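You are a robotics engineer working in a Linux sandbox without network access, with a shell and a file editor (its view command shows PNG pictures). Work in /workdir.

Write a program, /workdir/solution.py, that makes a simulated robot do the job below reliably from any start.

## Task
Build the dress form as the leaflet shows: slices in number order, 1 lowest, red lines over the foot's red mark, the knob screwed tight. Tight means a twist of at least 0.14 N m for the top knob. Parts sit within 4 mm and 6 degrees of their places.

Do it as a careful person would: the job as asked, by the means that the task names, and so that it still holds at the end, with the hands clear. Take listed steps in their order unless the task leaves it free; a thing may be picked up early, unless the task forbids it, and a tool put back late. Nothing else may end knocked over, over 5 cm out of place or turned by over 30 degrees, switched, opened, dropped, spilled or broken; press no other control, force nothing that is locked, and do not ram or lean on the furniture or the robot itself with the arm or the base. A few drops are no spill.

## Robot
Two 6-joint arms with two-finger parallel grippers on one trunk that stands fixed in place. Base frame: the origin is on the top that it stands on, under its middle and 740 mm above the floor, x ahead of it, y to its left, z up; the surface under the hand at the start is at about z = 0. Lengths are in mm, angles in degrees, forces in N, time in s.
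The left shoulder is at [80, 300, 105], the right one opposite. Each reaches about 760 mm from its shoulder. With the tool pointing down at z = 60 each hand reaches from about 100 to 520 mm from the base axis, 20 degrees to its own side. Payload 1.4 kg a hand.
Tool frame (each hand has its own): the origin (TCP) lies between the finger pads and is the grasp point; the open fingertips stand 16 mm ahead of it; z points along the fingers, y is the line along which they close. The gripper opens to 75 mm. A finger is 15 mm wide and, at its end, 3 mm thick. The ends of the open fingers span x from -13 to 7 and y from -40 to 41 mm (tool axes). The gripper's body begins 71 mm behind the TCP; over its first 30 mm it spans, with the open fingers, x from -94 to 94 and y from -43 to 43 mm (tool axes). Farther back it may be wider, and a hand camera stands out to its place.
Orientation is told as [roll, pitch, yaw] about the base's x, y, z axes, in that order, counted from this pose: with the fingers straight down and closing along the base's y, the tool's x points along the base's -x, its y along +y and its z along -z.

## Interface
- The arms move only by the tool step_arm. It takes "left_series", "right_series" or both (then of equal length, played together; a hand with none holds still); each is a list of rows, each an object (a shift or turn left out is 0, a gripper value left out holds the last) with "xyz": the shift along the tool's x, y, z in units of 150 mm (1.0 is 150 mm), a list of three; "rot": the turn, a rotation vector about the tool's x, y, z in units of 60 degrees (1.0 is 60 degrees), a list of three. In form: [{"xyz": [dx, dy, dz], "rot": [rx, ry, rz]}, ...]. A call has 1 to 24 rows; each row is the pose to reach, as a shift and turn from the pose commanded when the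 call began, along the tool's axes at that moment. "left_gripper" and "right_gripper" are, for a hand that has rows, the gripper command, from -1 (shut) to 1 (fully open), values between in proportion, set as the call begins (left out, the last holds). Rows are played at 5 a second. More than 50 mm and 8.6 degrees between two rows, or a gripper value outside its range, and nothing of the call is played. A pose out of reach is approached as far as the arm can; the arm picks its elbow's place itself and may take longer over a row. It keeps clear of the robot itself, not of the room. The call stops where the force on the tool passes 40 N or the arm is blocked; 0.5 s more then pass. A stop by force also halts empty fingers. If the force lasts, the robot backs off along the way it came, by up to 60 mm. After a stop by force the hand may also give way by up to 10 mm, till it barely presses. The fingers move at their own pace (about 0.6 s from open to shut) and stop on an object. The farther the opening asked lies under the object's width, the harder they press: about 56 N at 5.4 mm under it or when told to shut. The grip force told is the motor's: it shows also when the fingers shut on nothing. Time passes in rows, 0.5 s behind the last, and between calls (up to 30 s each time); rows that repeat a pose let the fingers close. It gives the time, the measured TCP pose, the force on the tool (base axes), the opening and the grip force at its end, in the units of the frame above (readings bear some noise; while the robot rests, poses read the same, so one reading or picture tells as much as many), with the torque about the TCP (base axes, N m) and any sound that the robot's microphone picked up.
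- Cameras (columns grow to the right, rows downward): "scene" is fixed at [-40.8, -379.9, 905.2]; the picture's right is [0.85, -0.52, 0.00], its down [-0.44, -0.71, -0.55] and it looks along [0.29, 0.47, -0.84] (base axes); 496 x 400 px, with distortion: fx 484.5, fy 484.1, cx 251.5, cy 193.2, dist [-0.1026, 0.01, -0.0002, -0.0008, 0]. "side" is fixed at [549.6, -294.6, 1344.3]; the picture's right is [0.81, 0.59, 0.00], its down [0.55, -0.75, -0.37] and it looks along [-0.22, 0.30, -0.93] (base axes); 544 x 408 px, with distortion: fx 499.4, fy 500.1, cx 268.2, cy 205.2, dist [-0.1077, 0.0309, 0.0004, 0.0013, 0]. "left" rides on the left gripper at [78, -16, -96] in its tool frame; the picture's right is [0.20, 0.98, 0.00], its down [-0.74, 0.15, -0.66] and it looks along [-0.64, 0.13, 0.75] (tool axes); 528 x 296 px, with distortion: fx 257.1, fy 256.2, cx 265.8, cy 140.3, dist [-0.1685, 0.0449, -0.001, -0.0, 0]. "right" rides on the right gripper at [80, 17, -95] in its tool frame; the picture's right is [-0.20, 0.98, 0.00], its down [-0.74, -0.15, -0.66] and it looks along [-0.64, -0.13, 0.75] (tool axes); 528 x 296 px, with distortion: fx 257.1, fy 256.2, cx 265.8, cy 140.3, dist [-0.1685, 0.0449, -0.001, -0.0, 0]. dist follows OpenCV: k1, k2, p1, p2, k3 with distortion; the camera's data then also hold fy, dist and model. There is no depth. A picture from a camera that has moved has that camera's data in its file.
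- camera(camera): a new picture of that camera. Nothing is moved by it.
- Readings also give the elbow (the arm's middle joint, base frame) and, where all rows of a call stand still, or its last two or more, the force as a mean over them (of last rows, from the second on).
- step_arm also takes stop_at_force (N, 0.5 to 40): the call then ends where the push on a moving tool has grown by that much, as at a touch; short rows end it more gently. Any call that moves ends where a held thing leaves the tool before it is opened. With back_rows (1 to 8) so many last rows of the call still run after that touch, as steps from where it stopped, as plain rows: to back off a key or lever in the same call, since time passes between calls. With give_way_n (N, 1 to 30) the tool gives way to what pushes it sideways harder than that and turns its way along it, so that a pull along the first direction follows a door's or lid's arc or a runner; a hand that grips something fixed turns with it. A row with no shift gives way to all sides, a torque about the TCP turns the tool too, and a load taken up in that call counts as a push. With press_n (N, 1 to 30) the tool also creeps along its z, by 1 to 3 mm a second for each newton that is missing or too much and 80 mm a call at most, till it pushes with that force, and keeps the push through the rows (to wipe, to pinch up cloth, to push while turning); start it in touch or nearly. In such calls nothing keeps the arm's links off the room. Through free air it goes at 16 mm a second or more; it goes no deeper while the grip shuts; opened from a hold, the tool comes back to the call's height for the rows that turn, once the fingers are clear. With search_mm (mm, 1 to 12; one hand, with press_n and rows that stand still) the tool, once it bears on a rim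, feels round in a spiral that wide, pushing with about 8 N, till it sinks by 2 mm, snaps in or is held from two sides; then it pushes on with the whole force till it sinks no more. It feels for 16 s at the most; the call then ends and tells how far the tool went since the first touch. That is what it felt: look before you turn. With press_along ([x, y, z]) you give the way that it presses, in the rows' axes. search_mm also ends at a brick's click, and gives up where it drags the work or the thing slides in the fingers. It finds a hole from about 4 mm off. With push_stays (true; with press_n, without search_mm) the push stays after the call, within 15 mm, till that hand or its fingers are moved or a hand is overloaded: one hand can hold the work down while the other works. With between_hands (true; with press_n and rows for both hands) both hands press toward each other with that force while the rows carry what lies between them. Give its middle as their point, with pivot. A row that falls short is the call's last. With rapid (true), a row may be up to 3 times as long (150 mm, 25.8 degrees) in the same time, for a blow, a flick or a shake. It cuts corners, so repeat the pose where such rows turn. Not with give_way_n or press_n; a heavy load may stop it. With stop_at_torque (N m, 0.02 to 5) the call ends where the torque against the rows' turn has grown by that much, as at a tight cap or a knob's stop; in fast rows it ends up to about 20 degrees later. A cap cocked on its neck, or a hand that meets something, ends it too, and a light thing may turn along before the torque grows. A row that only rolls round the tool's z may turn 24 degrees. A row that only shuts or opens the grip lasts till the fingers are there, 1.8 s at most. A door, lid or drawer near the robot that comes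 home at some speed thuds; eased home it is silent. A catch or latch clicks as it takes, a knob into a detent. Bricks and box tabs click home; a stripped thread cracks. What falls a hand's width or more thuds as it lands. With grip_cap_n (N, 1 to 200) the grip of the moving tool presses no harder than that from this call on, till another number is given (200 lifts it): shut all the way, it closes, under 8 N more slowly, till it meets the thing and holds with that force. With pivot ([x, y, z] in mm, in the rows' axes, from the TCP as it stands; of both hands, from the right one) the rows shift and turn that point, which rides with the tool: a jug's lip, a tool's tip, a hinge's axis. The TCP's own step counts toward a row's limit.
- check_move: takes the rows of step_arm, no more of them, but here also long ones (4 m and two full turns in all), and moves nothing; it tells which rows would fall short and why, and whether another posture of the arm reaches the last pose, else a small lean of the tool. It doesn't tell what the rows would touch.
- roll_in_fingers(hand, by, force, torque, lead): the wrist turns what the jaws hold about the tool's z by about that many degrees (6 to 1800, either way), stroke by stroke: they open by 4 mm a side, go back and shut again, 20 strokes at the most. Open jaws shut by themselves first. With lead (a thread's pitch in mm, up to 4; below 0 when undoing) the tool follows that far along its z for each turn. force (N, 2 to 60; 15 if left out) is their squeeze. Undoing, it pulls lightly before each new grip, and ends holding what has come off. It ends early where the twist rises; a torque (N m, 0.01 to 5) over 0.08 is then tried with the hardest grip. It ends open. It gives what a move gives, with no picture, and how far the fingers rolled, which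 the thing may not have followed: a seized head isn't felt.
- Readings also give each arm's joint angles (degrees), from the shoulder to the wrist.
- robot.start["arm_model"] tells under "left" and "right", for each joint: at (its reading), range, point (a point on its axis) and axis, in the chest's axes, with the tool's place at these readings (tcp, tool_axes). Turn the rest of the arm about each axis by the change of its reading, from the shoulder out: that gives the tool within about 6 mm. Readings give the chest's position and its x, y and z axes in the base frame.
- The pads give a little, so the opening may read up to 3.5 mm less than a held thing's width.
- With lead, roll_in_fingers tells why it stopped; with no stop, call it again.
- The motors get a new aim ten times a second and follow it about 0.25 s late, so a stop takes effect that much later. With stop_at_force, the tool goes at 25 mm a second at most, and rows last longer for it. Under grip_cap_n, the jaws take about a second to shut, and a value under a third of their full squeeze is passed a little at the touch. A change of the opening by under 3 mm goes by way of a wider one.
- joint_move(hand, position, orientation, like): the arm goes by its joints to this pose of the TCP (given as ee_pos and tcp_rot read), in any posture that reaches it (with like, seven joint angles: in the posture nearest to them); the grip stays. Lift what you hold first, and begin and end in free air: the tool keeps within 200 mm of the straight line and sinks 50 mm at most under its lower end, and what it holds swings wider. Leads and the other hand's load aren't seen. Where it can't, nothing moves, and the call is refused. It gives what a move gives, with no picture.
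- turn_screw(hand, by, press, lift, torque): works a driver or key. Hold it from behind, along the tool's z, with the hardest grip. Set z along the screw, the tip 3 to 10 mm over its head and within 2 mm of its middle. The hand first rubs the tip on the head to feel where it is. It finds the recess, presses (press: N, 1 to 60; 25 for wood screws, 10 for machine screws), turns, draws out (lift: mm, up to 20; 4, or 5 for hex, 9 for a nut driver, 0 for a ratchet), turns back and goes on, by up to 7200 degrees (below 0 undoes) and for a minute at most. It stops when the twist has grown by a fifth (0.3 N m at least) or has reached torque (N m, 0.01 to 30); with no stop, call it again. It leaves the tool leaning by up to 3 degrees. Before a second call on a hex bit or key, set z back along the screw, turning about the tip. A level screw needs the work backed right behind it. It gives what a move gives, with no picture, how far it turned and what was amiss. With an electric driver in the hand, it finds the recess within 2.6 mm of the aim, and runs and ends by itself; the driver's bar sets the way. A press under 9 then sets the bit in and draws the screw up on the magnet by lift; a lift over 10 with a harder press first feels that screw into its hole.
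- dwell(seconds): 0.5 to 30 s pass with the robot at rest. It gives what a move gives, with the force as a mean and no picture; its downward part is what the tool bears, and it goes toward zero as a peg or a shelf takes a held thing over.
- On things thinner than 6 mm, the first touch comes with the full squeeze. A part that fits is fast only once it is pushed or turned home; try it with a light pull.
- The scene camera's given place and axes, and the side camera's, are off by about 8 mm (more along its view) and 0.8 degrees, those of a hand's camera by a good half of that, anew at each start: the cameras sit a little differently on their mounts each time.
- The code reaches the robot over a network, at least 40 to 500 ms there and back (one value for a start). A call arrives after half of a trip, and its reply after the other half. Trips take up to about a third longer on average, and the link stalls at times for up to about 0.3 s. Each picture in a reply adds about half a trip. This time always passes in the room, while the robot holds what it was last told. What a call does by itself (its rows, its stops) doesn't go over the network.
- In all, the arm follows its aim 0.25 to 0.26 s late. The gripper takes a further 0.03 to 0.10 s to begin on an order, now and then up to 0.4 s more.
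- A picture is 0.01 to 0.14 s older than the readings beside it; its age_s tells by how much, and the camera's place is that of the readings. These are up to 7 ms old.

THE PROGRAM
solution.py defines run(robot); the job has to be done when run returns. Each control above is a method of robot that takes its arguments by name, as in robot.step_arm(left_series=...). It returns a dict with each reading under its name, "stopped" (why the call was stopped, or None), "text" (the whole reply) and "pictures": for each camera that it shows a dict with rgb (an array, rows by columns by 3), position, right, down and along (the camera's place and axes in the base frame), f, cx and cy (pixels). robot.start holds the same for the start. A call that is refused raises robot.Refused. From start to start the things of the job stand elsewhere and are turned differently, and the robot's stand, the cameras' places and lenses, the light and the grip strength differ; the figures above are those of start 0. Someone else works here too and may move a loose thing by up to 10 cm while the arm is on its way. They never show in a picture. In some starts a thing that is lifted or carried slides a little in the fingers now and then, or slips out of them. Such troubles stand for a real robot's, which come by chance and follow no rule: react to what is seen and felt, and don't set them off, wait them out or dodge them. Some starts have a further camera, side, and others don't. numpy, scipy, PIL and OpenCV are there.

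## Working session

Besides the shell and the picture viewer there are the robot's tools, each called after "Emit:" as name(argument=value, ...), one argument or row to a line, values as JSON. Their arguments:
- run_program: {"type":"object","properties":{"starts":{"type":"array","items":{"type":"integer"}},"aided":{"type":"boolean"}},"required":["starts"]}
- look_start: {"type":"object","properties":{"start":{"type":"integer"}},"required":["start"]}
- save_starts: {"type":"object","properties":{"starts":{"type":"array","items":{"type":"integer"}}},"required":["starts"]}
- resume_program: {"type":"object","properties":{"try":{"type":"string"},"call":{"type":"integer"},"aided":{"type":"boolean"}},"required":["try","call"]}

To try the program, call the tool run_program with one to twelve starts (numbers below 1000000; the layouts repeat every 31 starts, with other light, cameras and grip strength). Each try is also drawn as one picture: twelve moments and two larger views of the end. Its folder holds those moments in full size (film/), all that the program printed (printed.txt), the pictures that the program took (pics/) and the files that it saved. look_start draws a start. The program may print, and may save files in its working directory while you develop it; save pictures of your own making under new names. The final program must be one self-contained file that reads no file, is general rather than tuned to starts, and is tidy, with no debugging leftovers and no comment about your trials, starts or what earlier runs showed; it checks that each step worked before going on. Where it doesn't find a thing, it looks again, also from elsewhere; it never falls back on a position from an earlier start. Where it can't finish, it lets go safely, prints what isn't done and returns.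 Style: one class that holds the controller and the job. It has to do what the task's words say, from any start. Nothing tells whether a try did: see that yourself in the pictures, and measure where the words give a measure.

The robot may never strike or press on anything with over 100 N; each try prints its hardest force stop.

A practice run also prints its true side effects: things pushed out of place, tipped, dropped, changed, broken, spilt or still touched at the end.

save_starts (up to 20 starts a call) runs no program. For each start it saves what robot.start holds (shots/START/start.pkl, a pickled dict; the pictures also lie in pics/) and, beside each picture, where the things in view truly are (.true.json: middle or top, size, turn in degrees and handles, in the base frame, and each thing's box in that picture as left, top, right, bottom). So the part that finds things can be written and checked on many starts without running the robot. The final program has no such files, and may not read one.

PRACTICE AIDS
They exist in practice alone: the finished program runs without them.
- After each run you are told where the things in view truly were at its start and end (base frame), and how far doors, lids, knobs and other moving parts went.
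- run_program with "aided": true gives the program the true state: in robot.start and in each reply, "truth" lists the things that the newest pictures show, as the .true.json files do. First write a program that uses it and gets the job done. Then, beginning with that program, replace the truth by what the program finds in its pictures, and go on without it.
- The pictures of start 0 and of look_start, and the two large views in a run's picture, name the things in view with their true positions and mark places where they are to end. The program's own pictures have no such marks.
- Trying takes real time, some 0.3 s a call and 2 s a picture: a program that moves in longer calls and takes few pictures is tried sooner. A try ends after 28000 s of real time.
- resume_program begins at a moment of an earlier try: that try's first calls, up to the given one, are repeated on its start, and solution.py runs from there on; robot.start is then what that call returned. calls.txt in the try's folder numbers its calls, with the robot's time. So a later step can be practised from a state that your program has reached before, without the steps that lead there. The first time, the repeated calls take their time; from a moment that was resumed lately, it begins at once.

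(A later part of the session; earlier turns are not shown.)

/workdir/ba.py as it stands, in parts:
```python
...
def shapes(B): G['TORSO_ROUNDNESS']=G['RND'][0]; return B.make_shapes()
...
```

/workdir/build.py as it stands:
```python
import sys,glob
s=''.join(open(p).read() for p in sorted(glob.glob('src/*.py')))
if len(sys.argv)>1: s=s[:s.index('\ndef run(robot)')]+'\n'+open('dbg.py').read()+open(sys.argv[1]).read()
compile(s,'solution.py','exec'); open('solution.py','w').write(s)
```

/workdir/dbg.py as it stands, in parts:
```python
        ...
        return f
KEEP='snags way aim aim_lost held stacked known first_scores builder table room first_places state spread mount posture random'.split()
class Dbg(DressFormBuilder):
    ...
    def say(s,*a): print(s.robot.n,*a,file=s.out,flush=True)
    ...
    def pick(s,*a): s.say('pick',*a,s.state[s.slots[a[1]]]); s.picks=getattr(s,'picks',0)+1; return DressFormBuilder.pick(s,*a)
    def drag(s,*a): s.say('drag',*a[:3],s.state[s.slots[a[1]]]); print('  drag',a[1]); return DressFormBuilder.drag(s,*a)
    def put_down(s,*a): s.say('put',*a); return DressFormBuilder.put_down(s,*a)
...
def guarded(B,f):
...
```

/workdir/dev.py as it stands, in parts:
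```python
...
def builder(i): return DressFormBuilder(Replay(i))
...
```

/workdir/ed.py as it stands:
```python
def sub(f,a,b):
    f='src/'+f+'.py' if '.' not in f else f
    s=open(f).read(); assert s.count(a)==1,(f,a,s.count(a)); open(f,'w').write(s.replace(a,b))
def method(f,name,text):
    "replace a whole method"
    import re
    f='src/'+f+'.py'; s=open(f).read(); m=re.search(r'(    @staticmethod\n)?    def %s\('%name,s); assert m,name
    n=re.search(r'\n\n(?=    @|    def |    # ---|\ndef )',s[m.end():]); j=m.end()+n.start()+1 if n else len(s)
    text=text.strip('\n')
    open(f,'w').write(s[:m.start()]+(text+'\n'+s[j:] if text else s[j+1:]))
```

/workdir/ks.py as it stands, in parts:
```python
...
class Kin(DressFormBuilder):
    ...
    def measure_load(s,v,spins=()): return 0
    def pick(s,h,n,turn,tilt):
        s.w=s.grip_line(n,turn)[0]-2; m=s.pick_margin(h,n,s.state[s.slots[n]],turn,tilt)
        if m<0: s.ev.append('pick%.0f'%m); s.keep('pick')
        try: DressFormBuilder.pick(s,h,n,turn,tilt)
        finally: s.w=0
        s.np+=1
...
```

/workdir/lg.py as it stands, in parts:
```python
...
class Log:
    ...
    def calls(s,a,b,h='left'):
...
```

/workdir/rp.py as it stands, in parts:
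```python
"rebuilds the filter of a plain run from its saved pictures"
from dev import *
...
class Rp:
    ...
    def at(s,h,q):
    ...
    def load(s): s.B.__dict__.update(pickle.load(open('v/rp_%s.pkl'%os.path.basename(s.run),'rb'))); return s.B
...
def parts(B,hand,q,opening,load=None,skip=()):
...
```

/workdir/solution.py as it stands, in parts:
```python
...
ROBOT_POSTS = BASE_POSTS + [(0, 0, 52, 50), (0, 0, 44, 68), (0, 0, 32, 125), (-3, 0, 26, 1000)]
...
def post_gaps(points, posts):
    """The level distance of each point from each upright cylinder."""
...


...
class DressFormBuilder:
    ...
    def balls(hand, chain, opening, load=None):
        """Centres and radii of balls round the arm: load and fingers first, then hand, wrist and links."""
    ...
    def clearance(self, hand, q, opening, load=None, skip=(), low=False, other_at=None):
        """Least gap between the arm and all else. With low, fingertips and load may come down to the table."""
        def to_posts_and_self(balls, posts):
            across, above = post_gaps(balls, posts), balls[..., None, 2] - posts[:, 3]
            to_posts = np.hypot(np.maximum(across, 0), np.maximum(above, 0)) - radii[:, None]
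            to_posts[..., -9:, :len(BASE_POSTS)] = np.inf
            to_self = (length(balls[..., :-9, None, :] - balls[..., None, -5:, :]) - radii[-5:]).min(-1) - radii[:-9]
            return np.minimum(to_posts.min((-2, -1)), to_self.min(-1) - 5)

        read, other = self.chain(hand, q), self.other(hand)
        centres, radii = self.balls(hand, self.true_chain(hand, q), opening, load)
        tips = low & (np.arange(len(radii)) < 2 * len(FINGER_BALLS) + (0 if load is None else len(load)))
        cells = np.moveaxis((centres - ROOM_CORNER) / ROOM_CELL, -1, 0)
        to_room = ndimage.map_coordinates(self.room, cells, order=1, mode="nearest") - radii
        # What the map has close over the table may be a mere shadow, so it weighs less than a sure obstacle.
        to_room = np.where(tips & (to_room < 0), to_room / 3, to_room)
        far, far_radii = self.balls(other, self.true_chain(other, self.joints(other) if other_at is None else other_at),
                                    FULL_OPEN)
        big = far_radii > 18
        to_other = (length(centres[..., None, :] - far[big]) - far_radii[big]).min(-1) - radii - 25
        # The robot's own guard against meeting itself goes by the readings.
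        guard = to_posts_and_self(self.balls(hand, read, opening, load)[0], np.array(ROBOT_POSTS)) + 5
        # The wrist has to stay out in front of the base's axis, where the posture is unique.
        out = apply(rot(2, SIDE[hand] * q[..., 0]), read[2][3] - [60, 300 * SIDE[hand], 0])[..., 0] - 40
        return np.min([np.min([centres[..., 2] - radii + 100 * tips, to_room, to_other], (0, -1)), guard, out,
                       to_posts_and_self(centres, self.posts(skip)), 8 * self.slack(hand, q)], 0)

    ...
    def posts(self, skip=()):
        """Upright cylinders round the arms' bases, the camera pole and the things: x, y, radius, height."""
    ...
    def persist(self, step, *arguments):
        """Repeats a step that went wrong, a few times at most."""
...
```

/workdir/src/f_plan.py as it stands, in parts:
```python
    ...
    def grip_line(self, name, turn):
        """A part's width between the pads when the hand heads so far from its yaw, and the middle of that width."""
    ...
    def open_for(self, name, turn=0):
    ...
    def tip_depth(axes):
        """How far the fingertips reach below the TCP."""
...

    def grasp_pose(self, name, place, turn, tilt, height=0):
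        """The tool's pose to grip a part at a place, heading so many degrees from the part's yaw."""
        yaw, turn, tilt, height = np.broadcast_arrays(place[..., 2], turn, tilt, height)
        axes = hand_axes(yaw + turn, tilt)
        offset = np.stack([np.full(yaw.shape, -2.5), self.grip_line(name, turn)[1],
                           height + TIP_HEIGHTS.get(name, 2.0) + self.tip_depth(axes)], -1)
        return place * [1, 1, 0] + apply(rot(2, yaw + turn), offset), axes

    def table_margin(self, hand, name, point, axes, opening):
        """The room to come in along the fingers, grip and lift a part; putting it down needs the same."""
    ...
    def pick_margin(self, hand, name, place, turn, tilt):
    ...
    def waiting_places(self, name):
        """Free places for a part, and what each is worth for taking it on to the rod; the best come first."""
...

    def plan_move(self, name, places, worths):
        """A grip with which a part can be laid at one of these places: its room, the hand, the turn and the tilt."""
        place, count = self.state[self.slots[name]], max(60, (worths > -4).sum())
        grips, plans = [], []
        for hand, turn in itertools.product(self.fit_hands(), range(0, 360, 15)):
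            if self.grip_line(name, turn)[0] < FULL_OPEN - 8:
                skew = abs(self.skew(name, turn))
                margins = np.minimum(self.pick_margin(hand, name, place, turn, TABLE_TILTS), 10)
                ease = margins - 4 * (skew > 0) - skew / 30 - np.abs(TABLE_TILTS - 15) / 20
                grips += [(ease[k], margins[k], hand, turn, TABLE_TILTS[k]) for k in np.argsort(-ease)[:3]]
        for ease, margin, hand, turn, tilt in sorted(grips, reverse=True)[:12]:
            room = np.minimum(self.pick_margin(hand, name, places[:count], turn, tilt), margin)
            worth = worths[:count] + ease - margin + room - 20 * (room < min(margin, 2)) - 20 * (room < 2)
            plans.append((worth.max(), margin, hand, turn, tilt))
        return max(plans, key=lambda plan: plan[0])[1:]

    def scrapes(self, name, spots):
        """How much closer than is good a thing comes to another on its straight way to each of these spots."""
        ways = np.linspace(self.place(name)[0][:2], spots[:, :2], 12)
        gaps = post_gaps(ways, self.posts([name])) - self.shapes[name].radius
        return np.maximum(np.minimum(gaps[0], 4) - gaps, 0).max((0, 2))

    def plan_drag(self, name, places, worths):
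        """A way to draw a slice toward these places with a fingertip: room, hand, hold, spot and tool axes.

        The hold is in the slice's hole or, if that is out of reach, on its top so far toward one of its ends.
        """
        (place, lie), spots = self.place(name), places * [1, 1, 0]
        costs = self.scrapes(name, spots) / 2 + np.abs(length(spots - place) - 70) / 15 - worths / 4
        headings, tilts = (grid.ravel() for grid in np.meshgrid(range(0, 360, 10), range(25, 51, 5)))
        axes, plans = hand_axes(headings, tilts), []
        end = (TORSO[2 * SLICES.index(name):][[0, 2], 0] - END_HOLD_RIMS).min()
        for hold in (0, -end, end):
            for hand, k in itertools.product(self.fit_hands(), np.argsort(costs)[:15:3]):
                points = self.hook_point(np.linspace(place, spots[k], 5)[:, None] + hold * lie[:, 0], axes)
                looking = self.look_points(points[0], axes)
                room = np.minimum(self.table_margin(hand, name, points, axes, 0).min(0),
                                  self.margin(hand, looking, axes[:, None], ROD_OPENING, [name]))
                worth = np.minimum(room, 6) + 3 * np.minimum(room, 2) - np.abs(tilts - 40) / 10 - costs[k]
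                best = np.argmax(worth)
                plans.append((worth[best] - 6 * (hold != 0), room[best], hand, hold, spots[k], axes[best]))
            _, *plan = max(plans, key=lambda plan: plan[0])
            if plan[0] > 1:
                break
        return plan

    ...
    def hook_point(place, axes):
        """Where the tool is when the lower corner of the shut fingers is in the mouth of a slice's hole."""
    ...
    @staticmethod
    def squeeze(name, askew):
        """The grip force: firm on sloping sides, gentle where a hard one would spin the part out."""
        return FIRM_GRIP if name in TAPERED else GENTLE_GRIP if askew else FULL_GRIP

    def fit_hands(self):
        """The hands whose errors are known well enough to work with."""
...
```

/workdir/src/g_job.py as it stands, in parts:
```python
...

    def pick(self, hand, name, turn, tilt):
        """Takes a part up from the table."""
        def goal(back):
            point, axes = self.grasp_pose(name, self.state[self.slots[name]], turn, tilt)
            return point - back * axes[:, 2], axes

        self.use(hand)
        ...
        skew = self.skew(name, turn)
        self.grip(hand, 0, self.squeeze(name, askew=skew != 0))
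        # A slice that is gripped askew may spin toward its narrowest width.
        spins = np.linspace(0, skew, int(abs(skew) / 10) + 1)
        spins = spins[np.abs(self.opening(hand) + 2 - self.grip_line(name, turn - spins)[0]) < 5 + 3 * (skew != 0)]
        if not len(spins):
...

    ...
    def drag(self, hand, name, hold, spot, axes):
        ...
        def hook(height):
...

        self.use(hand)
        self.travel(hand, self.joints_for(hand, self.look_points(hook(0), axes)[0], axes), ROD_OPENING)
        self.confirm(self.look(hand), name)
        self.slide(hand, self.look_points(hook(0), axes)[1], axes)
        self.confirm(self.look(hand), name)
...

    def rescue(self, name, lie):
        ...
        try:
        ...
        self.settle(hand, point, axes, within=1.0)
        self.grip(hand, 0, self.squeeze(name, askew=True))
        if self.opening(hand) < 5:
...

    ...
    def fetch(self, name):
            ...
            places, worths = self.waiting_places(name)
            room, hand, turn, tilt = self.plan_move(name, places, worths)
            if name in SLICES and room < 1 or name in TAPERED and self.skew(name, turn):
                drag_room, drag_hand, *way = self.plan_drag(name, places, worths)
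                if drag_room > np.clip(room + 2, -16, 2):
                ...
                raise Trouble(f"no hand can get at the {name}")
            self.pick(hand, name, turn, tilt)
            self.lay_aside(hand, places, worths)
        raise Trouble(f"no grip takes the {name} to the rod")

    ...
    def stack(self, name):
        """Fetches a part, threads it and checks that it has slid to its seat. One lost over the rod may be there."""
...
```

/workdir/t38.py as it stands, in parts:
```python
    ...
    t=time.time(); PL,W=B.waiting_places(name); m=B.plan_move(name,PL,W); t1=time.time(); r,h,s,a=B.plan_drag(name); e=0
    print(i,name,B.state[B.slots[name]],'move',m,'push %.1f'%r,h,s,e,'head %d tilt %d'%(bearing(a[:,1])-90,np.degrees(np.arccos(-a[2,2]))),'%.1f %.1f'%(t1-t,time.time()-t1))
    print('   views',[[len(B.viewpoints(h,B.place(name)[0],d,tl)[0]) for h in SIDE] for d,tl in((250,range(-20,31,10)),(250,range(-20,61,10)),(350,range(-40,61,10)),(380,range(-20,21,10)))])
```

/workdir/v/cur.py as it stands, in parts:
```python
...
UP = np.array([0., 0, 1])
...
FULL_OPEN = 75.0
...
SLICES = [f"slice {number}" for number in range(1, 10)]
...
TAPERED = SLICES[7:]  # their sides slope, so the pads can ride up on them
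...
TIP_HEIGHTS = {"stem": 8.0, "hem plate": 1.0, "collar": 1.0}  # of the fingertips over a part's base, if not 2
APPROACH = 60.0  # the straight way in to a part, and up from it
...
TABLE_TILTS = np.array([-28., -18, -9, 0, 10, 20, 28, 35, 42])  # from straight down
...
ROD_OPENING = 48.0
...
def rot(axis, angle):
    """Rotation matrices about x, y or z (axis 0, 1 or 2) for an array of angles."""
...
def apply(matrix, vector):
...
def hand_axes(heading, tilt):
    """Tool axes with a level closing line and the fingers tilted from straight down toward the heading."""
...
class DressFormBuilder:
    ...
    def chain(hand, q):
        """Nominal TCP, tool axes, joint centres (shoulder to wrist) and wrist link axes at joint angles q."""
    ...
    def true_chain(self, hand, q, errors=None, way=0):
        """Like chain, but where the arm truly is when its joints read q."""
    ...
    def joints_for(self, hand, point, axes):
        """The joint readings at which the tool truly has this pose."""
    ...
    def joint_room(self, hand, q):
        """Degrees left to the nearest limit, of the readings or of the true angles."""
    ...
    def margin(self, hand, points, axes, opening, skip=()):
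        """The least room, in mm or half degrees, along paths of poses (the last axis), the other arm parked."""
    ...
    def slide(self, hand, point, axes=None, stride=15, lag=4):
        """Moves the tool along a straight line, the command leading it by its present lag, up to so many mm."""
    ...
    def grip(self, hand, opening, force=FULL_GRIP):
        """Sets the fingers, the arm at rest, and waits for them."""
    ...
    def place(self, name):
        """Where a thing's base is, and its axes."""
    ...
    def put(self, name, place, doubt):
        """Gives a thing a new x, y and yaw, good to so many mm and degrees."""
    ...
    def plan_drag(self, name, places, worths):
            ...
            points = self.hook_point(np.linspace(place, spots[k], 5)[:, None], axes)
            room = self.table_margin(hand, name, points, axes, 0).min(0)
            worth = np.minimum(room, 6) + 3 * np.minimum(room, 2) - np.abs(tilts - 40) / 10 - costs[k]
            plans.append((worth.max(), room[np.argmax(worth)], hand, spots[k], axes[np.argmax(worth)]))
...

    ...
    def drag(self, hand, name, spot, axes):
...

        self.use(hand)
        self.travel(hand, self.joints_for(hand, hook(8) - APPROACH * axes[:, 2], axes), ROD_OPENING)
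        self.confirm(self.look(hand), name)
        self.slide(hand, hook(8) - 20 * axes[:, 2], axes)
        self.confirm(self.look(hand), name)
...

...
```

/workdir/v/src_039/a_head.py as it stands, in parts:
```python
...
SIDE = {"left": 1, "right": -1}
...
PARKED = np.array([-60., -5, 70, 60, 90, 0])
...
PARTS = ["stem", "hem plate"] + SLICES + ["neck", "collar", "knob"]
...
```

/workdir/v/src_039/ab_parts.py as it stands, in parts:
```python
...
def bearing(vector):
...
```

```bash
cd /workdir && cp v/src_039/*.py src/ && sed -i "s#src/ab_parts.py#src/a_head.py#" t.py && grep -n "ROUTE_ROOMS =" src/*.py && cp t.py e1.py && python3 e1.py; grep -c "def look_points" src/f_plan.py; cat > t.py <<'E'
from rp import *
R=Rp('040_start107'); B=R.load(); B.builder='left'; B.stacked=PARTS[:6]
for h in SIDE: R.at(h,PARKED.copy())
B.put('slice 5',np.array([91,-204,31.]),[2,2,3])
pl,w=B.waiting_places('slice 5'); t=time.time()
print(B.plan_move('slice 5',pl,w),time.time()-t); p=B.plan_drag('slice 5',pl,w); print(p[:4],bearing(p[4][:,2]),np.degrees(np.arccos(-p[4][2,2])),time.time()-t)
KEEP='snags way aim aim_lost held stacked known first_scores builder table room first_places state spread mount posture random'.split()
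pics={h:{k:v for k,v in B.robot.start['pictures'][h].items() if k!='rgb'} for h in SIDE}
pickle.dump(dict(n=315,pics=pics,reading={k:v for k,v in B.reading.items() if k!='pictures'},vars={k:getattr(B,k) for k in KEEP}),open('v/snap107.pkl','wb'))
E
python3 t.py
```

```text
src/a_head.py:125:ROUTE_ROOMS = [(22, 0.15), (20, 0.05), (10, 0.03)]  # from generous to tight: mm, and their growth along the way
1
(np.float64(-9.0), 'right', 0, np.float64(0.0)) 0.6531505584716797
[np.float64(-3.674338067081976), 'left', np.float64(17.5), array([ 148., -172.,    0.])] -80.00000000000003 40.00000000000001 13.722684144973755
```

```bash
cd /workdir && cat > t.py <<'E'
from rp import *
R=Rp('040_start107'); B=R.load(); B.builder='left'; B.stacked=PARTS[:6]
for h in SIDE: R.at(h,PARKED.copy())
B.put('slice 5',np.array([91,-204,31.]),[2,2,3]); n='slice 5'
p,l=B.place(n)
for h in SIDE:
  for head in range(-180,180,20):
    for tilt in (10,25,40):
        a=hand_axes(head,tilt); pt=B.hook_point(p+17.5*l[:,0],a)
        m=B.table_margin(h,n,pt,a,0); m2=B.margin(h,B.look_points(pt,a),a[None],48,[n])
        if m>-8:
            q=B.joints_for(h,pt,a); print(h,head,tilt,'%.1f %.1f'%(m,m2),'jr %.0f'%B.joint_room(h,q),parts(B,h,q,0,skip=[n]),B.true_chain(h,q)[0]-B.chain(h,q)[0])
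E
python3 t.py; cat v/probe*.py 2>/dev/null | head -50; ls runs/*/probe.pkl
```

```text
left -140 25 -6.0 6.1 jr 26 table 15 post -6(b5,[  60. -232.   55.   48.]) room -1(b5) self 139(b47) out 440 slack 387 [-4.85 -4.32 -4.01]
left -140 40 -4.7 11.5 jr 42 table 16 post -5(b18,[  60. -232.   55.   48.]) room 3(b1) self 139(b47) out 419 slack 392 [-4.48 -3.58 -4.01]
left -120 25 -6.0 -2.4 jr 37 table 15 post -6(b5,[  60. -232.   55.   48.]) room -1(b18) self 139(b47) out 432 slack 388 [-5.1  -4.25 -3.48]
left -100 25 -6.0 -3.0 jr 43 table 15 post -6(b5,[  60. -232.   55.   48.]) room 0(b18) self 139(b47) out 427 slack 388 [-5.43 -4.22 -3.08]
left -100 40 -4.3 -3.0 jr 70 table 16 post -4(b18,[  60. -232.   55.   48.]) room 4(b14) self 139(b47) out 384 slack 396 [-5.31 -3.35 -1.68]
left -80 25 -6.0 -3.0 jr 44 table 15 post -6(b18,[  60. -232.   55.   48.]) room 3(b18) self 139(b47) out 426 slack 386 [-5.85 -4.27 -2.86]
left -80 40 -3.7 -3.4 jr 72 table 16 post -4(b18,[  60. -232.   55.   48.]) room 3(b30) self 139(b47) out 380 slack 392 [-6.04 -3.3  -1.19]
right -40 10 -5.7 -6.0 jr 18 table 15 post -6(b34,[  60. -300.   67.  118.]) room 5(b19) self 32(b37) out 73 slack 387 [-5.1  -5.66 -0.86]
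right -20 10 -5.3 -3.0 jr 24 table 15 post -5(b19,[  60. -232.   55.   48.]) room 6(b19) self 38(b31) out 80 slack 387 [-4.52 -6.05 -0.87]
right 0 10 -4.8 -3.0 jr 26 table 15 post -5(b19,[  60. -232.   55.   48.]) room 6(b19) self 40(b31) out 86 slack 388 [-3.78 -6.39 -0.94]
right 20 10 -4.2 -3.0 jr 26 table 15 post -4(b19,[  60. -232.   55.   48.]) room 7(b17) self 45(b31) out 91 slack 389 [-2.98 -6.6  -1.06]
right 120 10 -5.8 -3.0 jr 26 table 15 post -6(b6,[  60. -232.   55.   48.]) room 6(b6) self 23(b30) out 89 slack 402 [-1.01 -5.37 -1.78]
right 140 10 -6.0 -3.0 jr 26 table 15 post -6(b6,[  60. -232.   55.   48.]) room 5(b6) self 39(b33) out 84 slack 404 [-1.36 -5.02 -1.86]
right 140 25 -5.8 -6.8 jr 22 table 15 post -6(b33,[  60. -300.   67.  118.]) room 6(b5) self 36(b33) out 72 slack 423 [-1.69 -2.58 -0.47]
right 160 10 -6.1 -3.0 jr 23 table 15 post -6(b6,[  60. -232.   55.   48.]) room 1(b5) self 39(b33) out 78 slack 404 [-1.91 -4.78 -1.89]
runs/021_start10/probe.pkl
runs/039_start104/probe.pkl
runs/039_start105/probe.pkl
```

```bash
cd /workdir && cat > e2.py <<'E'
from ed import *
sub('c_arm','''        def to_posts_and_self(balls, posts):
            across, above = post_gaps(balls, posts), balls[..., None, 2] - posts[:, 3]
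            to_posts = np.hypot(np.maximum(across, 0), np.maximum(above, 0)) - radii[:, None]
''','''        def to_posts_and_self(balls, posts, hardness=0):
            across, above = post_gaps(balls, posts), balls[..., None, 2] - posts[:, 3]
            to_posts = np.hypot(np.maximum(across, 0), np.maximum(above, 0)) - radii[:, None]
            to_posts += hardness * np.minimum(np.maximum(across, above), 0)
''')
sub('c_arm','''        # The robot's own guard against meeting itself goes by the readings.
        guard = to_posts_and_self(self.balls(hand, read, opening, load)[0], np.array(ROBOT_POSTS)) + 5
''','''        # The robot's own guard against meeting itself goes by the readings, and stops the arm for sure.
        guard = to_posts_and_self(self.balls(hand, read, opening, load)[0], np.array(ROBOT_POSTS), hardness=3) + 5
''')
E
python3 e2.py; cat > t.py <<'E'
from rp import *
R=Rp('040_start107'); B=R.load(); B.builder='left'; B.stacked=PARTS[:6]
for h in SIDE: R.at(h,PARKED.copy())
B.put('slice 5',np.array([91,-204,31.]),[2,2,3])
pl,w=B.waiting_places('slice 5'); t=time.time()
print(B.plan_move('slice 5',pl,w),time.time()-t); p=B.plan_drag('slice 5',pl,w); print(p[:4],bearing(p[4][:,2]),np.degrees(np.arccos(-p[4][2,2])),time.time()-t)
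E
python3 t.py; cat > d7.py <<'E'
def run(robot):
    B=Dbg(robot,'/workdir/v/snap107.pkl'); B.verbose=1
    for h in SIDE: B.aim[h]=PARKED.copy()
    def f():
        for n in ['slice 5']: B.persist(B.stack,n)
    guarded(B,f)
E
python3 build.py d7.py; wc -l solution.py
```

```text
(np.float64(-10.342789888709973), 'right', 15, np.float64(-9.0)) 0.7845160961151123
[np.float64(-3.674338067081976), 'left', np.float64(17.5), array([ 148., -172.,    0.])] -80.00000000000003 40.00000000000001 15.580433368682861
2187 solution.py
```

Emit:
resume_program(
  try="040_start107",
  call=315,
  aided=true,
)

```text
start 107: the program ran to its end; ended at 1255 s after 208 calls; force stops 0; side effects: none; picture: runs/042_start107/film.png
truly, at the start (base frame, mm): dress form foot middle [186.0, 4.0, 125.0], turned -42.0 degrees; turned stem middle [492.0, 144.0, 16.0], turned -70.0 degrees; hem plate middle [344.0, 194.0, 5.0], turned -24.0 degrees; number one slice middle [329.0, -69.0, 9.0], turned -2.0 degrees; number two slice middle [453.0, 241.0, 9.0], turned 115.0 degrees; number three slice middle [169.0, 134.0, 9.0], turned 176.0 degrees; number four slice middle [171.0, 218.0, 9.0], turned -169.0 degrees; number five slice middle [175.0, -162.0, 9.0], turned 38.0 degrees; number six slice middle [374.0, -178.0, 9.0], turned -5.0 degrees; number seven slice middle [281.0, -148.0, 9.0], turned 0.0 degrees; number eight slice middle [477.0, -76.0, 9.0], turned 61.0 degrees; number nine slice middle [332.0, 51.0, 9.0], turned -13.0 degrees; pale neck middle [485.0, 47.0, 9.0], turned -137.0 degrees; brass collar middle [484.0, -180.0, 5.0], turned -36.0 degrees; top knob middle [85.0, -112.0, 14.0], turned -139.0 degrees; peg rail middle [330.0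, -326.0, 22.0], turned 0.0 degrees
truly, at the end (base frame, mm): dress form foot middle [186.0, 4.0, 125.0], turned -42.0 degrees; turned stem middle [187.0, 4.0, 36.0], turned -121.0 degrees; hem plate middle [187.0, 4.0, 56.0], turned -74.0 degrees; number one slice middle [187.0, 5.0, 69.0], turned -41.0 degrees; number two slice middle [187.0, 5.0, 86.0], turned -41.0 degrees; number three slice middle [186.0, 5.0, 103.0], turned -42.0 degrees; number four slice middle [186.0, 4.0, 120.0], turned -42.0 degrees; number five slice middle [185.0, 3.0, 137.0], turned -41.0 degrees; number six slice middle [374.0, -178.0, 9.0], turned -5.0 degrees; number seven slice middle [281.0, -148.0, 9.0], turned 0.0 degrees; number eight slice middle [477.0, -76.0, 9.0], turned 61.0 degrees; number nine slice middle [332.0, 51.0, 9.0], turned -13.0 degrees; pale neck middle [485.0, 47.0, 9.0], turned -137.0 degrees; brass collar middle [484.0, -180.0, 5.0], turned -36.0 degrees; top knob middle [85.0, -112.0, 14.0], turned -139.0 degrees; reel stand base middle [310.0, -640.0, 9.0], turned -90.0 degrees
  drag slice 5
  !call 319 None ["row 3 (row 3: the arm would meet the robot's body; short by 17.0 mm an"]
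the left arm was stopped; trying again
  drag slice 5
  !call 323 None ["row 3 (row 3: the arm would meet the robot's body; short by 8.0 mm and"]
the left arm was stopped; trying again
  drag slice 5
  !call 335 None ["row 3 (row 3: the arm would meet the robot's body; short by 5.0 mm and"]
the left arm was stopped; trying again
  drag slice 5
  !call 339 None ["row 3 (row 3: the arm would meet the robot's body; short by 9.0 mm and"]
the left arm was stopped; trying again
  drag slice 5
  !call 346 None ["row 2 (row 2: the arm would meet the robot's body; short by 6.0 mm and"]
the left arm was stopped; trying again
  drag slice 5
  drag slice 5
the left arm was stopped; trying again
  drag slice 5
  drag slice 5
  drag slice 5
picks/blocks  sl5:2/2 calls 523 t 1254.0 twists []
```

```bash
cd /workdir && grep -v -E "   see" runs/042_start107/detail.txt | head -70; cat > t.py <<'E'
from rp import *
from lg import Log
L=Log('042_start107')
C=pickle.load(open('runs/042_start107/calls.pkl','rb')); B=L.B if hasattr(L,'B') else builder(107)
for n,k,a,r in C:
    o=[r[x] for x in r if 'out of reach' in x]
    if o or r.get('stopped'):
        q=r['q']; c,rad=B.balls('left',B.chain('left',q),r['left_grip_width']); P=np.array(ROBOT_POSTS)
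        ac,ab=post_gaps(c,P),c[:,None,2]-P[:,3]
        g=np.hypot(np.maximum(ac,0),np.maximum(ab,0))+np.minimum(np.maximum(ac,ab),0)-rad[:,None]; g[-9:,:6]=99
        i,j=np.unravel_index(g.argmin(),g.shape)
        print(n,r['by'],r['left_ee_pos'],r['left_tcp_rot'],r['left_grip_width'],'gap %.1f b%d'%(g.min(),i),P[j],o,r.get('stopped'))
E
python3 t.py; cat lg.py
```

```text
315 ===== slice 5
315 drag left slice 5 17.5 [ 172. -156.    0.] [  91. -204.   31.]
319 drag left slice 5 17.5 [ 172. -204.    0.] [  91.3 -203.2   30.6]
323 drag left slice 5 17.5 [ 196. -164.    0.] [  90.6 -203.2   30.1]
334    settle 4 2.1
335 drag left slice 5 17.5 [ 164. -188.    0.] [  91.2 -204.2   30.3]
339 drag left slice 5 17.5 [ 164. -148.    0.] [  91.2 -203.6   30.6]
346 drag left slice 5 17.5 [ 132. -156.    0.] [  91.5 -204.4   31.5]
354    settle 1 0.8
363 find slice 5 True [  93.7 -201.3   32. ] None
371 find slice 5 True [  93.7 -202.7   31.8] None
371 drag left slice 5 17.5 [ 148. -172.    0.] [  93.7 -202.7   31.8]
374 drag left slice 5 17.5 [ 140. -156.    0.] [  93.5 -202.7   31.3]
385    settle 4 0.8
394 find slice 5 True [  99.2 -194.7   30.5] None
404 find slice 5 True [  98.6 -197.7   31.1] None
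404 drag left slice 5 17.5 [ 148. -148.    0.] [  98.6 -197.7   31.1]
413    settle 1 0.7
423 find slice 5 True [ 108. -189.   31.] None
431 find slice 5 True [ 108.1 -190.1   30.9] None
431 drag right slice 5 17.5 [ 148. -132.    0.] [ 108.1 -190.1   30.9]
440    settle 1 1.0
451 find slice 5 True [ 118.7 -183.7   29.7] None
459 find slice 5 True [ 119.2 -184.9   29.6] None
459 pick right slice 5 0 -9.0 [ 119.2 -184.9   29.6]
470    settle 4 1.5
473    load sc 0.70 ag 0.91 moved [ 0.8 -0.1  0.4] [ 0.7 -0.  -0.2] tilt 0.8 true 1 w 42.0
473 put right [ 172.  -148.   291.2]
475    load sc 0.70 ag 0.87 moved [ 0.3  0.2 -0.5] [-0.6 -0.2 -0.2] tilt 0.7 true 0 w 42.0
480 pick left slice 5 0 35.0 [ 171.9 -147.3  290.6]
491    settle 4 1.8
494    load sc 0.67 ag 0.72 moved [ 1.2  0.3 -2.4] [-0.8  0.3 -0.1] tilt 1.1 true 1 w 42.0
496    load sc 0.61 ag 0.73 moved [-0.  -0.1  0.2] [ 0.4  0.1 -0.2] tilt 0.4 true 0 w 42.0
498    load sc 0.65 ag 0.76 moved [ 0. -0. -0.] [-0.1  0.  -0. ] tilt 0.3 true 1 w 42.0
502    settle 3 0.6
503    lower 238 (0, 0, 0) False [ 1.7  0.  11.4]
505    load sc 0.59 ag 0.72 moved [-0. -0.  0.] [-0.1  0.1  0.2] tilt 2.0 true 3 w 42.0
508    settle 2 0.4
509    lower 238 (0, 0, 0) False [ 0.1 -0.6 10.6]
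511    load sc 0.58 ag 0.73 moved [ 0.1 -0.  -0.2] [ 0.1  0.1 -0.1] tilt 1.9 true 3 w 42.0
516    settle 4 1.5
517    lower 238 (-2, 0, 0) True [-2.3 -0.4  0.2]
518    lower 223 (-2, 0, 0) True [-1.9 -0.4 -0.2]
519    lower 165 (-2, 0, 0) True [-2.3 -0.1  1.4]
319 slide [102.6, -173.0, 74.6] [-1.1, -28.5, -60.0] 48.5 gap 10.0 b13 [  60 -232   55   48] ["row 3 (row 3: the arm would meet the robot's body; short by 17.0 mm and 0.0 degrees)"] None
323 slide [105.6, -169.2, 65.1] [-2.0, -39.2, -79.7] 48.5 gap 2.3 b13 [  60 -232   55   48] ["row 3 (row 3: the arm would meet the robot's body; short by 8.0 mm and 0.0 degrees)"] None
335 slide [113.1, -192.5, 39.4] [-1.4, -31.2, -139.6] 0.0 gap -2.4 b18 [  60 -232   55   48] ["row 3 (row 3: the arm would meet the robot's body; short by 5.0 mm and 0.0 degrees)"] None
339 slide [111.5, -178.0, 70.6] [-1.5, -24.5, -90.1] 47.8 gap 6.9 b13 [  60 -232   55   48] ["row 3 (row 3: the arm would meet the robot's body; short by 9.0 mm and 0.0 degrees)"] None
346 slide [112.8, -191.5, 46.6] [-1.0, -26.4, -150.1] 0.0 gap -0.9 b3 [  60 -232   55   48] ["row 2 (row 2: the arm would meet the robot's body; short by 6.0 mm and 0.0 degrees)"] None
374 slide [111.1, -172.1, 60.2] [-1.4, -34.1, -80.0] 47.8 gap -0.1 b14 [  60 -232   55   48] ["row 3 (row 3: the arm would meet the robot's body; short by 4.0 mm and 0.0 degrees)"] None
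from dev import *
from PIL import Image
import copy,types
class Log:
    def __init__(s,run):
        run='runs/'+run if not run.startswith('runs') else run
        s.run=run; s.L={e['n']:e for e in pickle.load(open(run+'/log.pkl','rb'))}; s.C={c[0]:c for c in pickle.load(open(run+'/calls.pkl','rb'))}
        d=pickle.load(open(glob.glob(run+'/snap_end*')[0],'rb')); R=types.SimpleNamespace(start=dict(d['reading'],pictures=d['pics'])); R.camera=lambda camera:{'pictures':{camera:s.pic}}
        s.B=DressFormBuilder(R); s.B.__dict__.update(d['vars']); s.off=None
    def snap(s,tag):
        d=pickle.load(open(sorted(glob.glob(s.run+'/snap_%s*'%tag))[-1],'rb')); s.B.__dict__.update(d['vars']); s.B.reading.update(d['reading']); return s.B
    def rgb(s,n):
        if s.off is None:
            F=sorted([f for f in glob.glob(s.run+'/pics/*.png') if 'scene' not in f],key=lambda f:int(os.path.basename(f).split('_')[0])); s.off=dict(zip(sorted(s.L)[::-1],F[::-1]))
        return np.array(Image.open(s.off[n]).convert('RGB'))
    def view(s,n,restore=True):
        e=s.L[n]; B=s.B; h=e['hand']
        if restore:
            for k in('state','spread','posture'): setattr(B,k,copy.deepcopy(e[k]))
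        for k in('held','known','stacked'): setattr(B,k,copy.deepcopy(e[k]))
        s.pic=dict(e['picture'],rgb=s.rgb(n)); B.way[h]=e['way']; B.reading.update(s.C[max(k for k in s.C if k<=n and s.C[k][1]!='camera')][3]); B.reading[h+'_grip_width']=e['opening']
        return B.look(h)
    def calls(s,a,b,h='left'):
        for n in range(a,b+1):
            _,k,arg,r=s.C[n]
            if k=='camera': print(n,'cam'); continue
            print(n,k[:5],{x.replace(h+'_',''):(round(y,2) if isinstance(y,float) else y) for x,y in arg.items() if x not in('like','position','orientation')},'t',r['t'],r[h+'_ee_pos'],r[h+'_tcp_rot'],'F',r[h+'_force'],'w',r[h+'_grip_width'],r['stopped'] or '')
    def show(s,ns,cols=3,sc=1.0,gam=.7):
        sheet([cv2.putText(cv2.resize((255*(s.rgb(n)[...,::-1]/255.)**gam).astype(np.uint8),None,fx=sc,fy=sc),str(n),(4,16),0,.6,(0,255,255),2) for n in ns],cols)
```

```bash
cd /workdir && ls v | grep -i -E "src|solution"; grep -l END_GRIP -r v/src_* runs/*/solution.py 2>/dev/null | head; f=$(grep -l END_GRIP runs/*/solution.py | tail -1); grep -n -B3 -A22 "END_GRIP" $f | sed -n 1,120p; grep -n "along" $f | head -30
```

```text
solution_036.py
solution_039.py
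src_020
src_025
src_027
src_033
src_034
src_035
src_038
src_039
runs/032_start48/solution.py
182-KNOB_STEP = 7.0
183-KNOB_TWIST = 0.2     # N m beyond the idle reading, well over the 0.14 that count as tight
184-TABLE_TILTS = np.array([-35., -28, -18, -9, 0, 10, 20, 28, 35, 42])
185:END_GRIP = 20        # a slice in a tight corner may be gripped so far from its middle
186-
187-
188-class DressFormBuilder:
189-    """Finds the parts, plans the arms' moves and builds the dress form."""
190-
191-    def __init__(self, robot):
192-        self.robot = robot
193-        self.reading = dict(robot.start)
194-        self.random = np.random.default_rng(0)
195-        self.way = {hand: np.zeros(6) for hand in SIDE}
196-        self.aim = {hand: self.joints(hand) for hand in SIDE}
197-        self.aim_lost = set()
198-        self.snags = {hand: [] for hand in SIDE}
199-        self.shapes = self.make_shapes()
200-        self.patterns = self.make_patterns()
201-        self.held = {hand: None for hand in SIDE}
202-        self.stacked = []
203-        self.known = set()
204-        self.first_scores = {}
205-        self.builder = self.table = self.room = self.first_places = None
206-        self.start_filter()
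207-
--
227-        kinds[len(rings) - 3] = 1
228-        drawn = [np.stack([mark, np.roll(mark, -1, 0), 0 * mark + UP, 0 * mark + UP], 1) for mark in marks]
229-        along, across, _ = np.moveaxis(rings.reshape(-1, 3) @ rot(2, np.arange(0, 360, 5)), -1, 0)
230:        padded = {0: np.abs(along) < 8, END_GRIP: along > END_GRIP - 8, -END_GRIP: along < 8 - END_GRIP}
231-        spans = {shift: np.c_[across.min(1, where=met, initial=99), across.max(1, where=met, initial=-99)]
232-                 for shift, met in padded.items()}
233-        return SimpleNamespace(faces=faces.reshape(-1, 4, 3), normals=normals.reshape(-1, 3), spans=spans,
234-                               edges=np.concatenate([edges.reshape(-1, 4, 3)] + drawn),
235-                               kinds=np.concatenate([kinds.ravel(), np.full(sum(map(len, marks)), 2)]),
236-                               height=rings[..., 2].max(), radius=length(rings[..., :2]).max())
237-
238-    @staticmethod
239-    def torso_ring(size):
240-        angle = np.radians(np.arange(0, 360, 6))
241-        circle = np.stack([np.cos(angle), np.sin(angle)], -1)
242-        oval = circle / ((np.abs(circle) ** TORSO_ROUNDNESS).sum(-1, keepdims=True)) ** (1 / TORSO_ROUNDNESS)
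243-        return oval * np.where(oval < 0, size[:2], size[::2])
244-
245-    @staticmethod
246-    def ink(number):
247-        """The marks on a slice's top at 10 pixels a mm, y growing with the row: 1 black, 2 red."""
248-        half_length, front, _ = TORSO[2 * number]
249-        image = np.zeros((1001, 1001), np.uint8)
250-        for end, stroke in itertools.product((-1, 1), NUMBERS[number - 1]):
251-            line = 500 + 10 * (np.array(stroke) + [end * (half_length + SLICE_HOLE) / 2, 0])
252-            cv2.polylines(image, [np.round(line).astype(np.int32)], False, 1, 15 if number in (6, 9) else 20)
--
1313-        """A hand, turn, tilt and shift to take a part up with, so that it can be laid at one of these places."""
1314-        place, count = self.state[self.slots[name]], max(60, (worths > -4).sum())
1315-        grips, plans = [], []
1316:        for hand, turn, shift in itertools.product(self.fit_hands(), range(0, 360, 15), (0, END_GRIP, -END_GRIP)):
1317-            skew = abs(self.skew(name, turn))
1318-            if self.grip_line(name, turn, shift)[0] < FULL_OPEN - 8 and (not shift or name in SLICES and skew <= 45):
1319-                tilts = TABLE_TILTS[TABLE_TILTS * shift <= 0]
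1320-                margins = np.minimum(self.pick_margin(hand, name, place, turn, tilts, shift), 10)
1321-                ease = margins - 4 * (skew > 0) - skew / 30 - 7 * (shift != 0) - np.abs(tilts - 15) / 20
1322-                grips += [(ease[k], margins[k], hand, turn, tilts[k], shift) for k in np.argsort(-ease)[:3]]
1323-        for ease, margin, hand, *grip in sorted(grips, key=lambda grip: -grip[0] - 5 * (grip[1] > 2))[:16]:
1324-            room = np.minimum(self.pick_margin(hand, name, places[:count], *grip), margin)
1325-            worth = worths[:count] + ease - margin + room - 20 * (room < min(margin, 2)) - 20 * (room < 2)
1326-            plans.append((worth.max(), room[np.argmax(worth)], hand, *grip))
1327-        _, room, *plan = max(plans, key=lambda plan: plan[0])
1328-        if room < -16:
1329-            raise Trouble(f"no hand can get at the {name}")
1330-        return plan
1331-
1332-    @staticmethod
1333-    def lean_cost(name, axis_rise):
1334-        """Grows with a part's lean when it is let go, up to where it would no longer topple upright."""
1335-        lean = np.degrees(np.arccos(np.clip(axis_rise, -1, 1)))
1336-        return 25 * np.minimum(lean / (72 if name in SLICES else 38), 1.2) ** 2
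1337-
1338-    def plan_rescue(self, name, lie):
124:# Turned things: radius and height along the outline, from the lower rim to the top's hole or middle.
168:# A finger's sections along the tool's z: z, x of the near and the far side, inner and outer y of the near side.
229:        along, across, _ = np.moveaxis(rings.reshape(-1, 3) @ rot(2, np.arange(0, 360, 5)), -1, 0)
230:        padded = {0: np.abs(along) < 8, END_GRIP: along > END_GRIP - 8, -END_GRIP: along < 8 - END_GRIP}
447:        """The least room, in mm or half degrees, along paths of poses (the last axis), the other arm parked."""
579:        """Moves the tool along a straight line, the command leading it by its present lag, up to so many mm."""
728:        turn = Rotation.from_matrix(np.array([picture["right"], picture["down"], picture["along"]]).T)
825:        along = (edges.across[:, ::-1] * [1, -1])[:, None]
826:        light = sum(self.sample(view.light, lines + k * along) for k in (-1, 0, 1)) / 3
965:        """Fits the arms' errors and the slices' places to the rays along which the slices' holes were seen."""
996:        return np.float32(np.take_along_axis(ranked, middle[None, ..., None], 0)[0]), valid.any(0), grids[0]
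1244:        """The tool's pose to grip a part at a place, heading so far from its yaw and shifted along that heading."""
1252:        """The room to come in along the fingers, grip and lift a part; putting it down needs the same."""
1693:        """Opens the fingers and draws back along them."""
1793:        """The tool's pose with its part's base at a height on the rod, offset along and across the hand and in yaw."""
1826:        """Lowers the held part along the rod. Tells whether it got there; the soft arm gives way if it is held up."""
```

```bash
cd /workdir && cp v/src_039/*.py src/ && python3 e2.py && cat > e3.py <<'E'
from ed import *
method('f_plan','grasp_pose','''    def grasp_pose(self, name, place, turn, tilt, height=0, shift=0):
        """The tool's pose to grip a part at a place, heading so far from its yaw and shifted along that heading."""
        yaw, turn, tilt, height = np.broadcast_arrays(place[..., 2], turn, tilt, height)
        axes = hand_axes(yaw + turn, tilt)
        offset = np.stack([np.full(yaw.shape, shift - 2.5), self.grip_line(name, turn)[1],
                           height + TIP_HEIGHTS.get(name, 2.0) + self.tip_depth(axes)], -1)
        return place * [1, 1, 0] + apply(rot(2, yaw + turn), offset), axes
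''')
method('f_plan','pick_margin','''    def pick_margin(self, hand, name, place, turn, tilt, shift=0):
        point, axes = self.grasp_pose(name, place, turn, tilt, shift=shift)
        return self.table_margin(hand, name, point, axes, self.open_for(name, turn))
''')
method('f_plan','plan_move','''    def plan_move(self, name, places, worths):
        """A grip with which a part can be laid at one of these places: its room, the hand, turn, tilt and shift.

        A slice whose middle is out of reach may be taken by one end, but only straight across its depth.
        """
        place, count = self.state[self.slots[name]], max(60, (worths > -4).sum())
        holds, end = [(turn, 0) for turn in range(0, 360, 15)], self.shapes[name].radius - 10
        holds += itertools.product((0, 180), (-end, end)) if name in SLICES else []
        grips, plans = [], []
        for hand, (turn, shift) in itertools.product(self.fit_hands(), holds):
            if self.grip_line(name, turn)[0] < FULL_OPEN - 8:
                skew = abs(self.skew(name, turn))
                margins = np.minimum(self.pick_margin(hand, name, place, turn, TABLE_TILTS, shift), 2 if shift else 10)
                ease = margins - 4 * (skew > 0) - skew / 30 - 4 * (shift != 0) - np.abs(TABLE_TILTS - 15) / 20
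                grips += [(ease[k], margins[k], hand, turn, TABLE_TILTS[k], shift) for k in np.argsort(-ease)[:3]]
        for ease, margin, hand, *grip in sorted(grips, reverse=True)[:12]:
            room = np.minimum(self.pick_margin(hand, name, places[:count], *grip), margin)
            worth = worths[:count] + ease - margin + room - 20 * (room < min(margin, 2)) - 20 * (room < 2)
            plans.append((worth.max(), margin, hand, *grip))
        return max(plans, key=lambda plan: plan[0])[1:]
''')
sub('f_plan','''            room = self.table_margin(hand, name, points, axes, 0).min(0)
''','''            room = np.minimum(self.table_margin(hand, name, points, axes, 0).min(0),
                              self.margin(hand, self.look_points(points[0], axes), axes[:, None], ROD_OPENING, [name]))
''')
sub('f_plan','''    @staticmethod
    def lean_cost(''','''    @staticmethod
    def look_points(point, axes):
        """Where the tool stops to look, the fingers still open, on its way to hooking a slice at this point."""
        return (point + 8 * UP)[..., None, :] - axes[..., None, :, 2] * [[APPROACH], [20]]

    @staticmethod
    def lean_cost(''')
sub('g_job','''hook(8) - APPROACH * axes[:, 2], axes), ROD_OPENING)''','''self.look_points(hook(0), axes)[0], axes), ROD_OPENING)''')
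sub('g_job','''self.slide(hand, hook(8) - 20 * axes[:, 2], axes)''','''self.slide(hand, self.look_points(hook(0), axes)[1], axes)''')
sub('g_job','''    def pick(self, hand, name, turn, tilt):''','''    def pick(self, hand, name, turn, tilt, shift=0):''')
sub('g_job','''self.grasp_pose(name, self.state[self.slots[name]], turn, tilt)
            return point - back''','''self.grasp_pose(name, self.state[self.slots[name]], turn, tilt, shift=shift)
            return point - back''')
sub('g_job','''        self.grip(hand, 0, self.squeeze(name, askew=skew != 0))
''','''        awkward = bool(skew or shift)
        self.grip(hand, 0, self.squeeze(name, awkward))
''')
sub('g_job','''< 5 + 3 * (skew != 0)]''','''< 5 + 3 * awkward]''')
sub('g_job','''self.squeeze(name, askew=True)''','''self.squeeze(name, awkward=True)''')
sub('f_plan','''    def squeeze(name, askew):''','''    def squeeze(name, awkward):''')
sub('f_plan','''GENTLE_GRIP if askew else''','''GENTLE_GRIP if awkward else''')
sub('g_job','''            room, hand, turn, tilt = self.plan_move(name, places, worths)
            if name in SLICES and room < 1 or name in TAPERED and self.skew(name, turn):
''','''            room, hand, turn, tilt, shift = self.plan_move(name, places, worths)
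            if name in SLICES and room < 1 or shift or name in TAPERED and self.skew(name, turn):
''')
sub('g_job','''            self.pick(hand, name, turn, tilt)
''','''            self.pick(hand, name, turn, tilt, shift)
''')
sub('dbg.py',"s.say('drag',*a[:4],","s.say('drag',*a[:3],")
sub('ks.py',"def pick(s,h,n,turn,tilt):","def pick(s,h,n,turn,tilt,shift=0):")
sub('ks.py',"m=s.pick_margin(h,n,s.state[s.slots[n]],turn,tilt)","m=s.pick_margin(h,n,s.state[s.slots[n]],turn,tilt,shift); shift and s.ev.append('end')")
sub('ks.py',"DressFormBuilder.pick(s,h,n,turn,tilt)","DressFormBuilder.pick(s,h,n,turn,tilt,shift)")
E
python3 e3.py; cat > t.py <<'E'
from rp import *
R=Rp('040_start107'); B=R.load(); B.builder='left'; B.stacked=PARTS[:6]
for h in SIDE: R.at(h,PARKED.copy())
B.put('slice 5',np.array([91,-204,31.]),[2,2,3])
pl,w=B.waiting_places('slice 5'); t=time.time()
print(B.plan_move('slice 5',pl,w),time.time()-t); p=B.plan_drag('slice 5',pl,w); print(p[:3],bearing(p[3][:,2]),np.degrees(np.arccos(-p[3][2,2])),time.time()-t)
n='slice 5'
for h in SIDE:
  for turn in (0,180):
    for sh in (-22,22):
        print(h,turn,sh,B.pick_margin(h,n,B.state[B.slots[n]],turn,TABLE_TILTS,sh))
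E
python3 t.py
```

```text
(np.float64(0.9485893504029264), 'right', 0, np.float64(-9.0), np.float64(21.461738848315456)) 0.5272824764251709
(np.float64(-19.597661900815112), 'left', array([ 164., -164.,    0.])) -50.00000000000001 29.999999999999993 4.3855977058410645
left 0 -22 [ -81.37  -80.17  -77.79 -258.72 -258.78 -258.78 -258.79 -258.8  -258.81]
left 0 22 [ -16.14  -10.74  -19.44 -110.12 -258.72 -258.78 -258.78 -258.79 -258.8 ]
left 180 -22 [-258.83 -258.82 -258.8  -258.79 -258.72  -11.11   -1.41    1.42    2.04]
left 180 22 [-258.84 -258.82 -258.81 -258.8  -258.78 -258.71  -73.88  -75.15  -76.85]
right 0 -22 [ -92.3   -90.52  -88.59  -88.22  -87.79  -88.75 -102.45 -123.4  -156.16]
right 0 22 [  -1.95   -0.28    1.44   -1.81   -2.79   -8.93  -19.    -30.45 -103.39]
right 180 -22 [-104.75  -96.31  -78.31 -128.16 -158.63 -177.65 -188.26 -195.51 -201.48]
right 180 22 [-103.59 -114.35 -108.15 -117.81 -125.33 -159.21 -176.33 -187.12 -195.47]
```

```bash
cd /workdir && python3 build.py d7.py
```

```text
(no output)
```

Emit:
resume_program(
  try="040_start107",
  call=315,
  aided=true,
)

```text
start 107: the program ran to its end; ended at 764 s after 25 calls; force stops 0; side effects: df slice5 is still touched; picture: runs/043_start107/film.png
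truly, at the start (base frame, mm): dress form foot middle [186.0, 4.0, 125.0], turned -42.0 degrees; turned stem middle [492.0, 144.0, 16.0], turned -70.0 degrees; hem plate middle [344.0, 194.0, 5.0], turned -24.0 degrees; number one slice middle [329.0, -69.0, 9.0], turned -2.0 degrees; number two slice middle [453.0, 241.0, 9.0], turned 115.0 degrees; number three slice middle [169.0, 134.0, 9.0], turned 176.0 degrees; number four slice middle [171.0, 218.0, 9.0], turned -169.0 degrees; number five slice middle [175.0, -162.0, 9.0], turned 38.0 degrees; number six slice middle [374.0, -178.0, 9.0], turned -5.0 degrees; number seven slice middle [281.0, -148.0, 9.0], turned 0.0 degrees; number eight slice middle [477.0, -76.0, 9.0], turned 61.0 degrees; number nine slice middle [332.0, 51.0, 9.0], turned -13.0 degrees; pale neck middle [485.0, 47.0, 9.0], turned -137.0 degrees; brass collar middle [484.0, -180.0, 5.0], turned -36.0 degrees; top knob middle [85.0, -112.0, 14.0], turned -139.0 degrees; peg rail middle [330.0, -326.0, 22.0], turned 0.0 degrees
truly, at the end (base frame, mm): dress form foot middle [186.0, 4.0, 125.0], turned -42.0 degrees; turned stem middle [187.0, 4.0, 36.0], turned -121.0 degrees; hem plate middle [187.0, 4.0, 56.0], turned -74.0 degrees; number one slice middle [187.0, 5.0, 69.0], turned -41.0 degrees; number two slice middle [187.0, 5.0, 86.0], turned -41.0 degrees; number three slice middle [186.0, 5.0, 103.0], turned -42.0 degrees; number four slice middle [186.0, 4.0, 120.0], turned -42.0 degrees; number five slice middle [248.0, 103.0, 57.0], turned -17.0 degrees; number six slice middle [374.0, -178.0, 9.0], turned -5.0 degrees; number seven slice middle [281.0, -148.0, 9.0], turned 0.0 degrees; number eight slice middle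 [477.0, -76.0, 9.0], turned 61.0 degrees; number nine slice middle [332.0, 51.0, 9.0], turned -13.0 degrees; pale neck middle [485.0, 47.0, 9.0], turned -137.0 degrees; brass collar middle [484.0, -180.0, 5.0], turned -36.0 degrees; top knob middle [85.0, -112.0, 14.0], turned -139.0 degrees; folded yellow t-shirt middle [316.0, 501.0, 30.0], turned -89.0 degrees
the slice 5 can't be made out in the fingers; trying again
the slice 5 can't be made out in the fingers; trying again
the slice 5 can't be made out in the fingers; trying again
the slice 5 can't be made out in the fingers; trying again
the slice 5 can't be made out in the fingers; trying again
the slice 5 can't be made out in the fingers; trying again
the slice 5 can't be made out in the fingers; trying again
the slice 5 can't be made out in the fingers; trying again
Traceback (most recent call last):
  File "solution.py", line 2174, in guarded
    try: f()
         ~^^
  File "solution.py", line 2181, in f
    for n in ['slice 5']: B.persist(B.stack,n)
                          ~~~~~~~~~^^^^^^^^^^^
  File "solution.py", line 2169, in persist
    r=DressFormBuilder.persist(s,step,*a); s.sum=getattr(s,'sum','')+' %s:%d/%d'%(tag[:2]+tag[-1],s.picks,s.blocks); return r
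  File "solution.py", line 2079, in persist
    self.free_hands()
    ~~~~~~~~~~~~~~~^^
  File "solution.py", line 1834, in free_hands
    self.lay_aside(hand, *self.waiting_places(held.name))
    ~~~~~~~~~~~~~~^^^^^^^^^^^^^^^^^^^^^^^^^^^^^^^^^^^^^^^
  File "solution.py", line 1821, in lay_aside
    self.put_down(hand, places[np.argmax(worths + np.minimum(room, 10) - 40 * (room < 2))])
    ~~~~~~~~~~~~~^^^^^^^^^^^^^^^^^^^^^^^^^^^^^^^^^^^^^^^^^^^^^^^^^^^^^^^^^^^^^^^^^^^^^^^^^^
  File "solution.py", line 2149, in put_down
    def put_down(s,*a): s.say('put',*a); return DressFormBuilder.put_down(s,*a)
                                                ~~~~~~~~~~~~~~~~~~~~~~~~~^^^^^^
  File "solution.py", line 1807, in put_down
    self.measure_load(self.look(hand))
    ~~~~~~~~~~~~~~~~~^^^^^^^^^^^^^^^^^
  File "solution.py", line 2143, in measure_load
    h=view.hand; p0,a0=s.load_pose(h); f=DressFormBuilder.measure_load(s,view,*x); p,a=s.load_pose(h); t=s.robot.T.get(s.held[h].name); A=s.pose(h)[1]@a
                                         ~~~~~~~~~~~~~~~~~~~~~~~~~~~~~^^^^^^^^^^^
  File "solution.py", line 1700, in measure_load
    raise Trouble(f"the {held.name} can't be made out in the fingers")
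<run_path>.Trouble: the slice 5 can't be made out in the fingers
picks/blocks  calls 340 t 763.5 twists []
```

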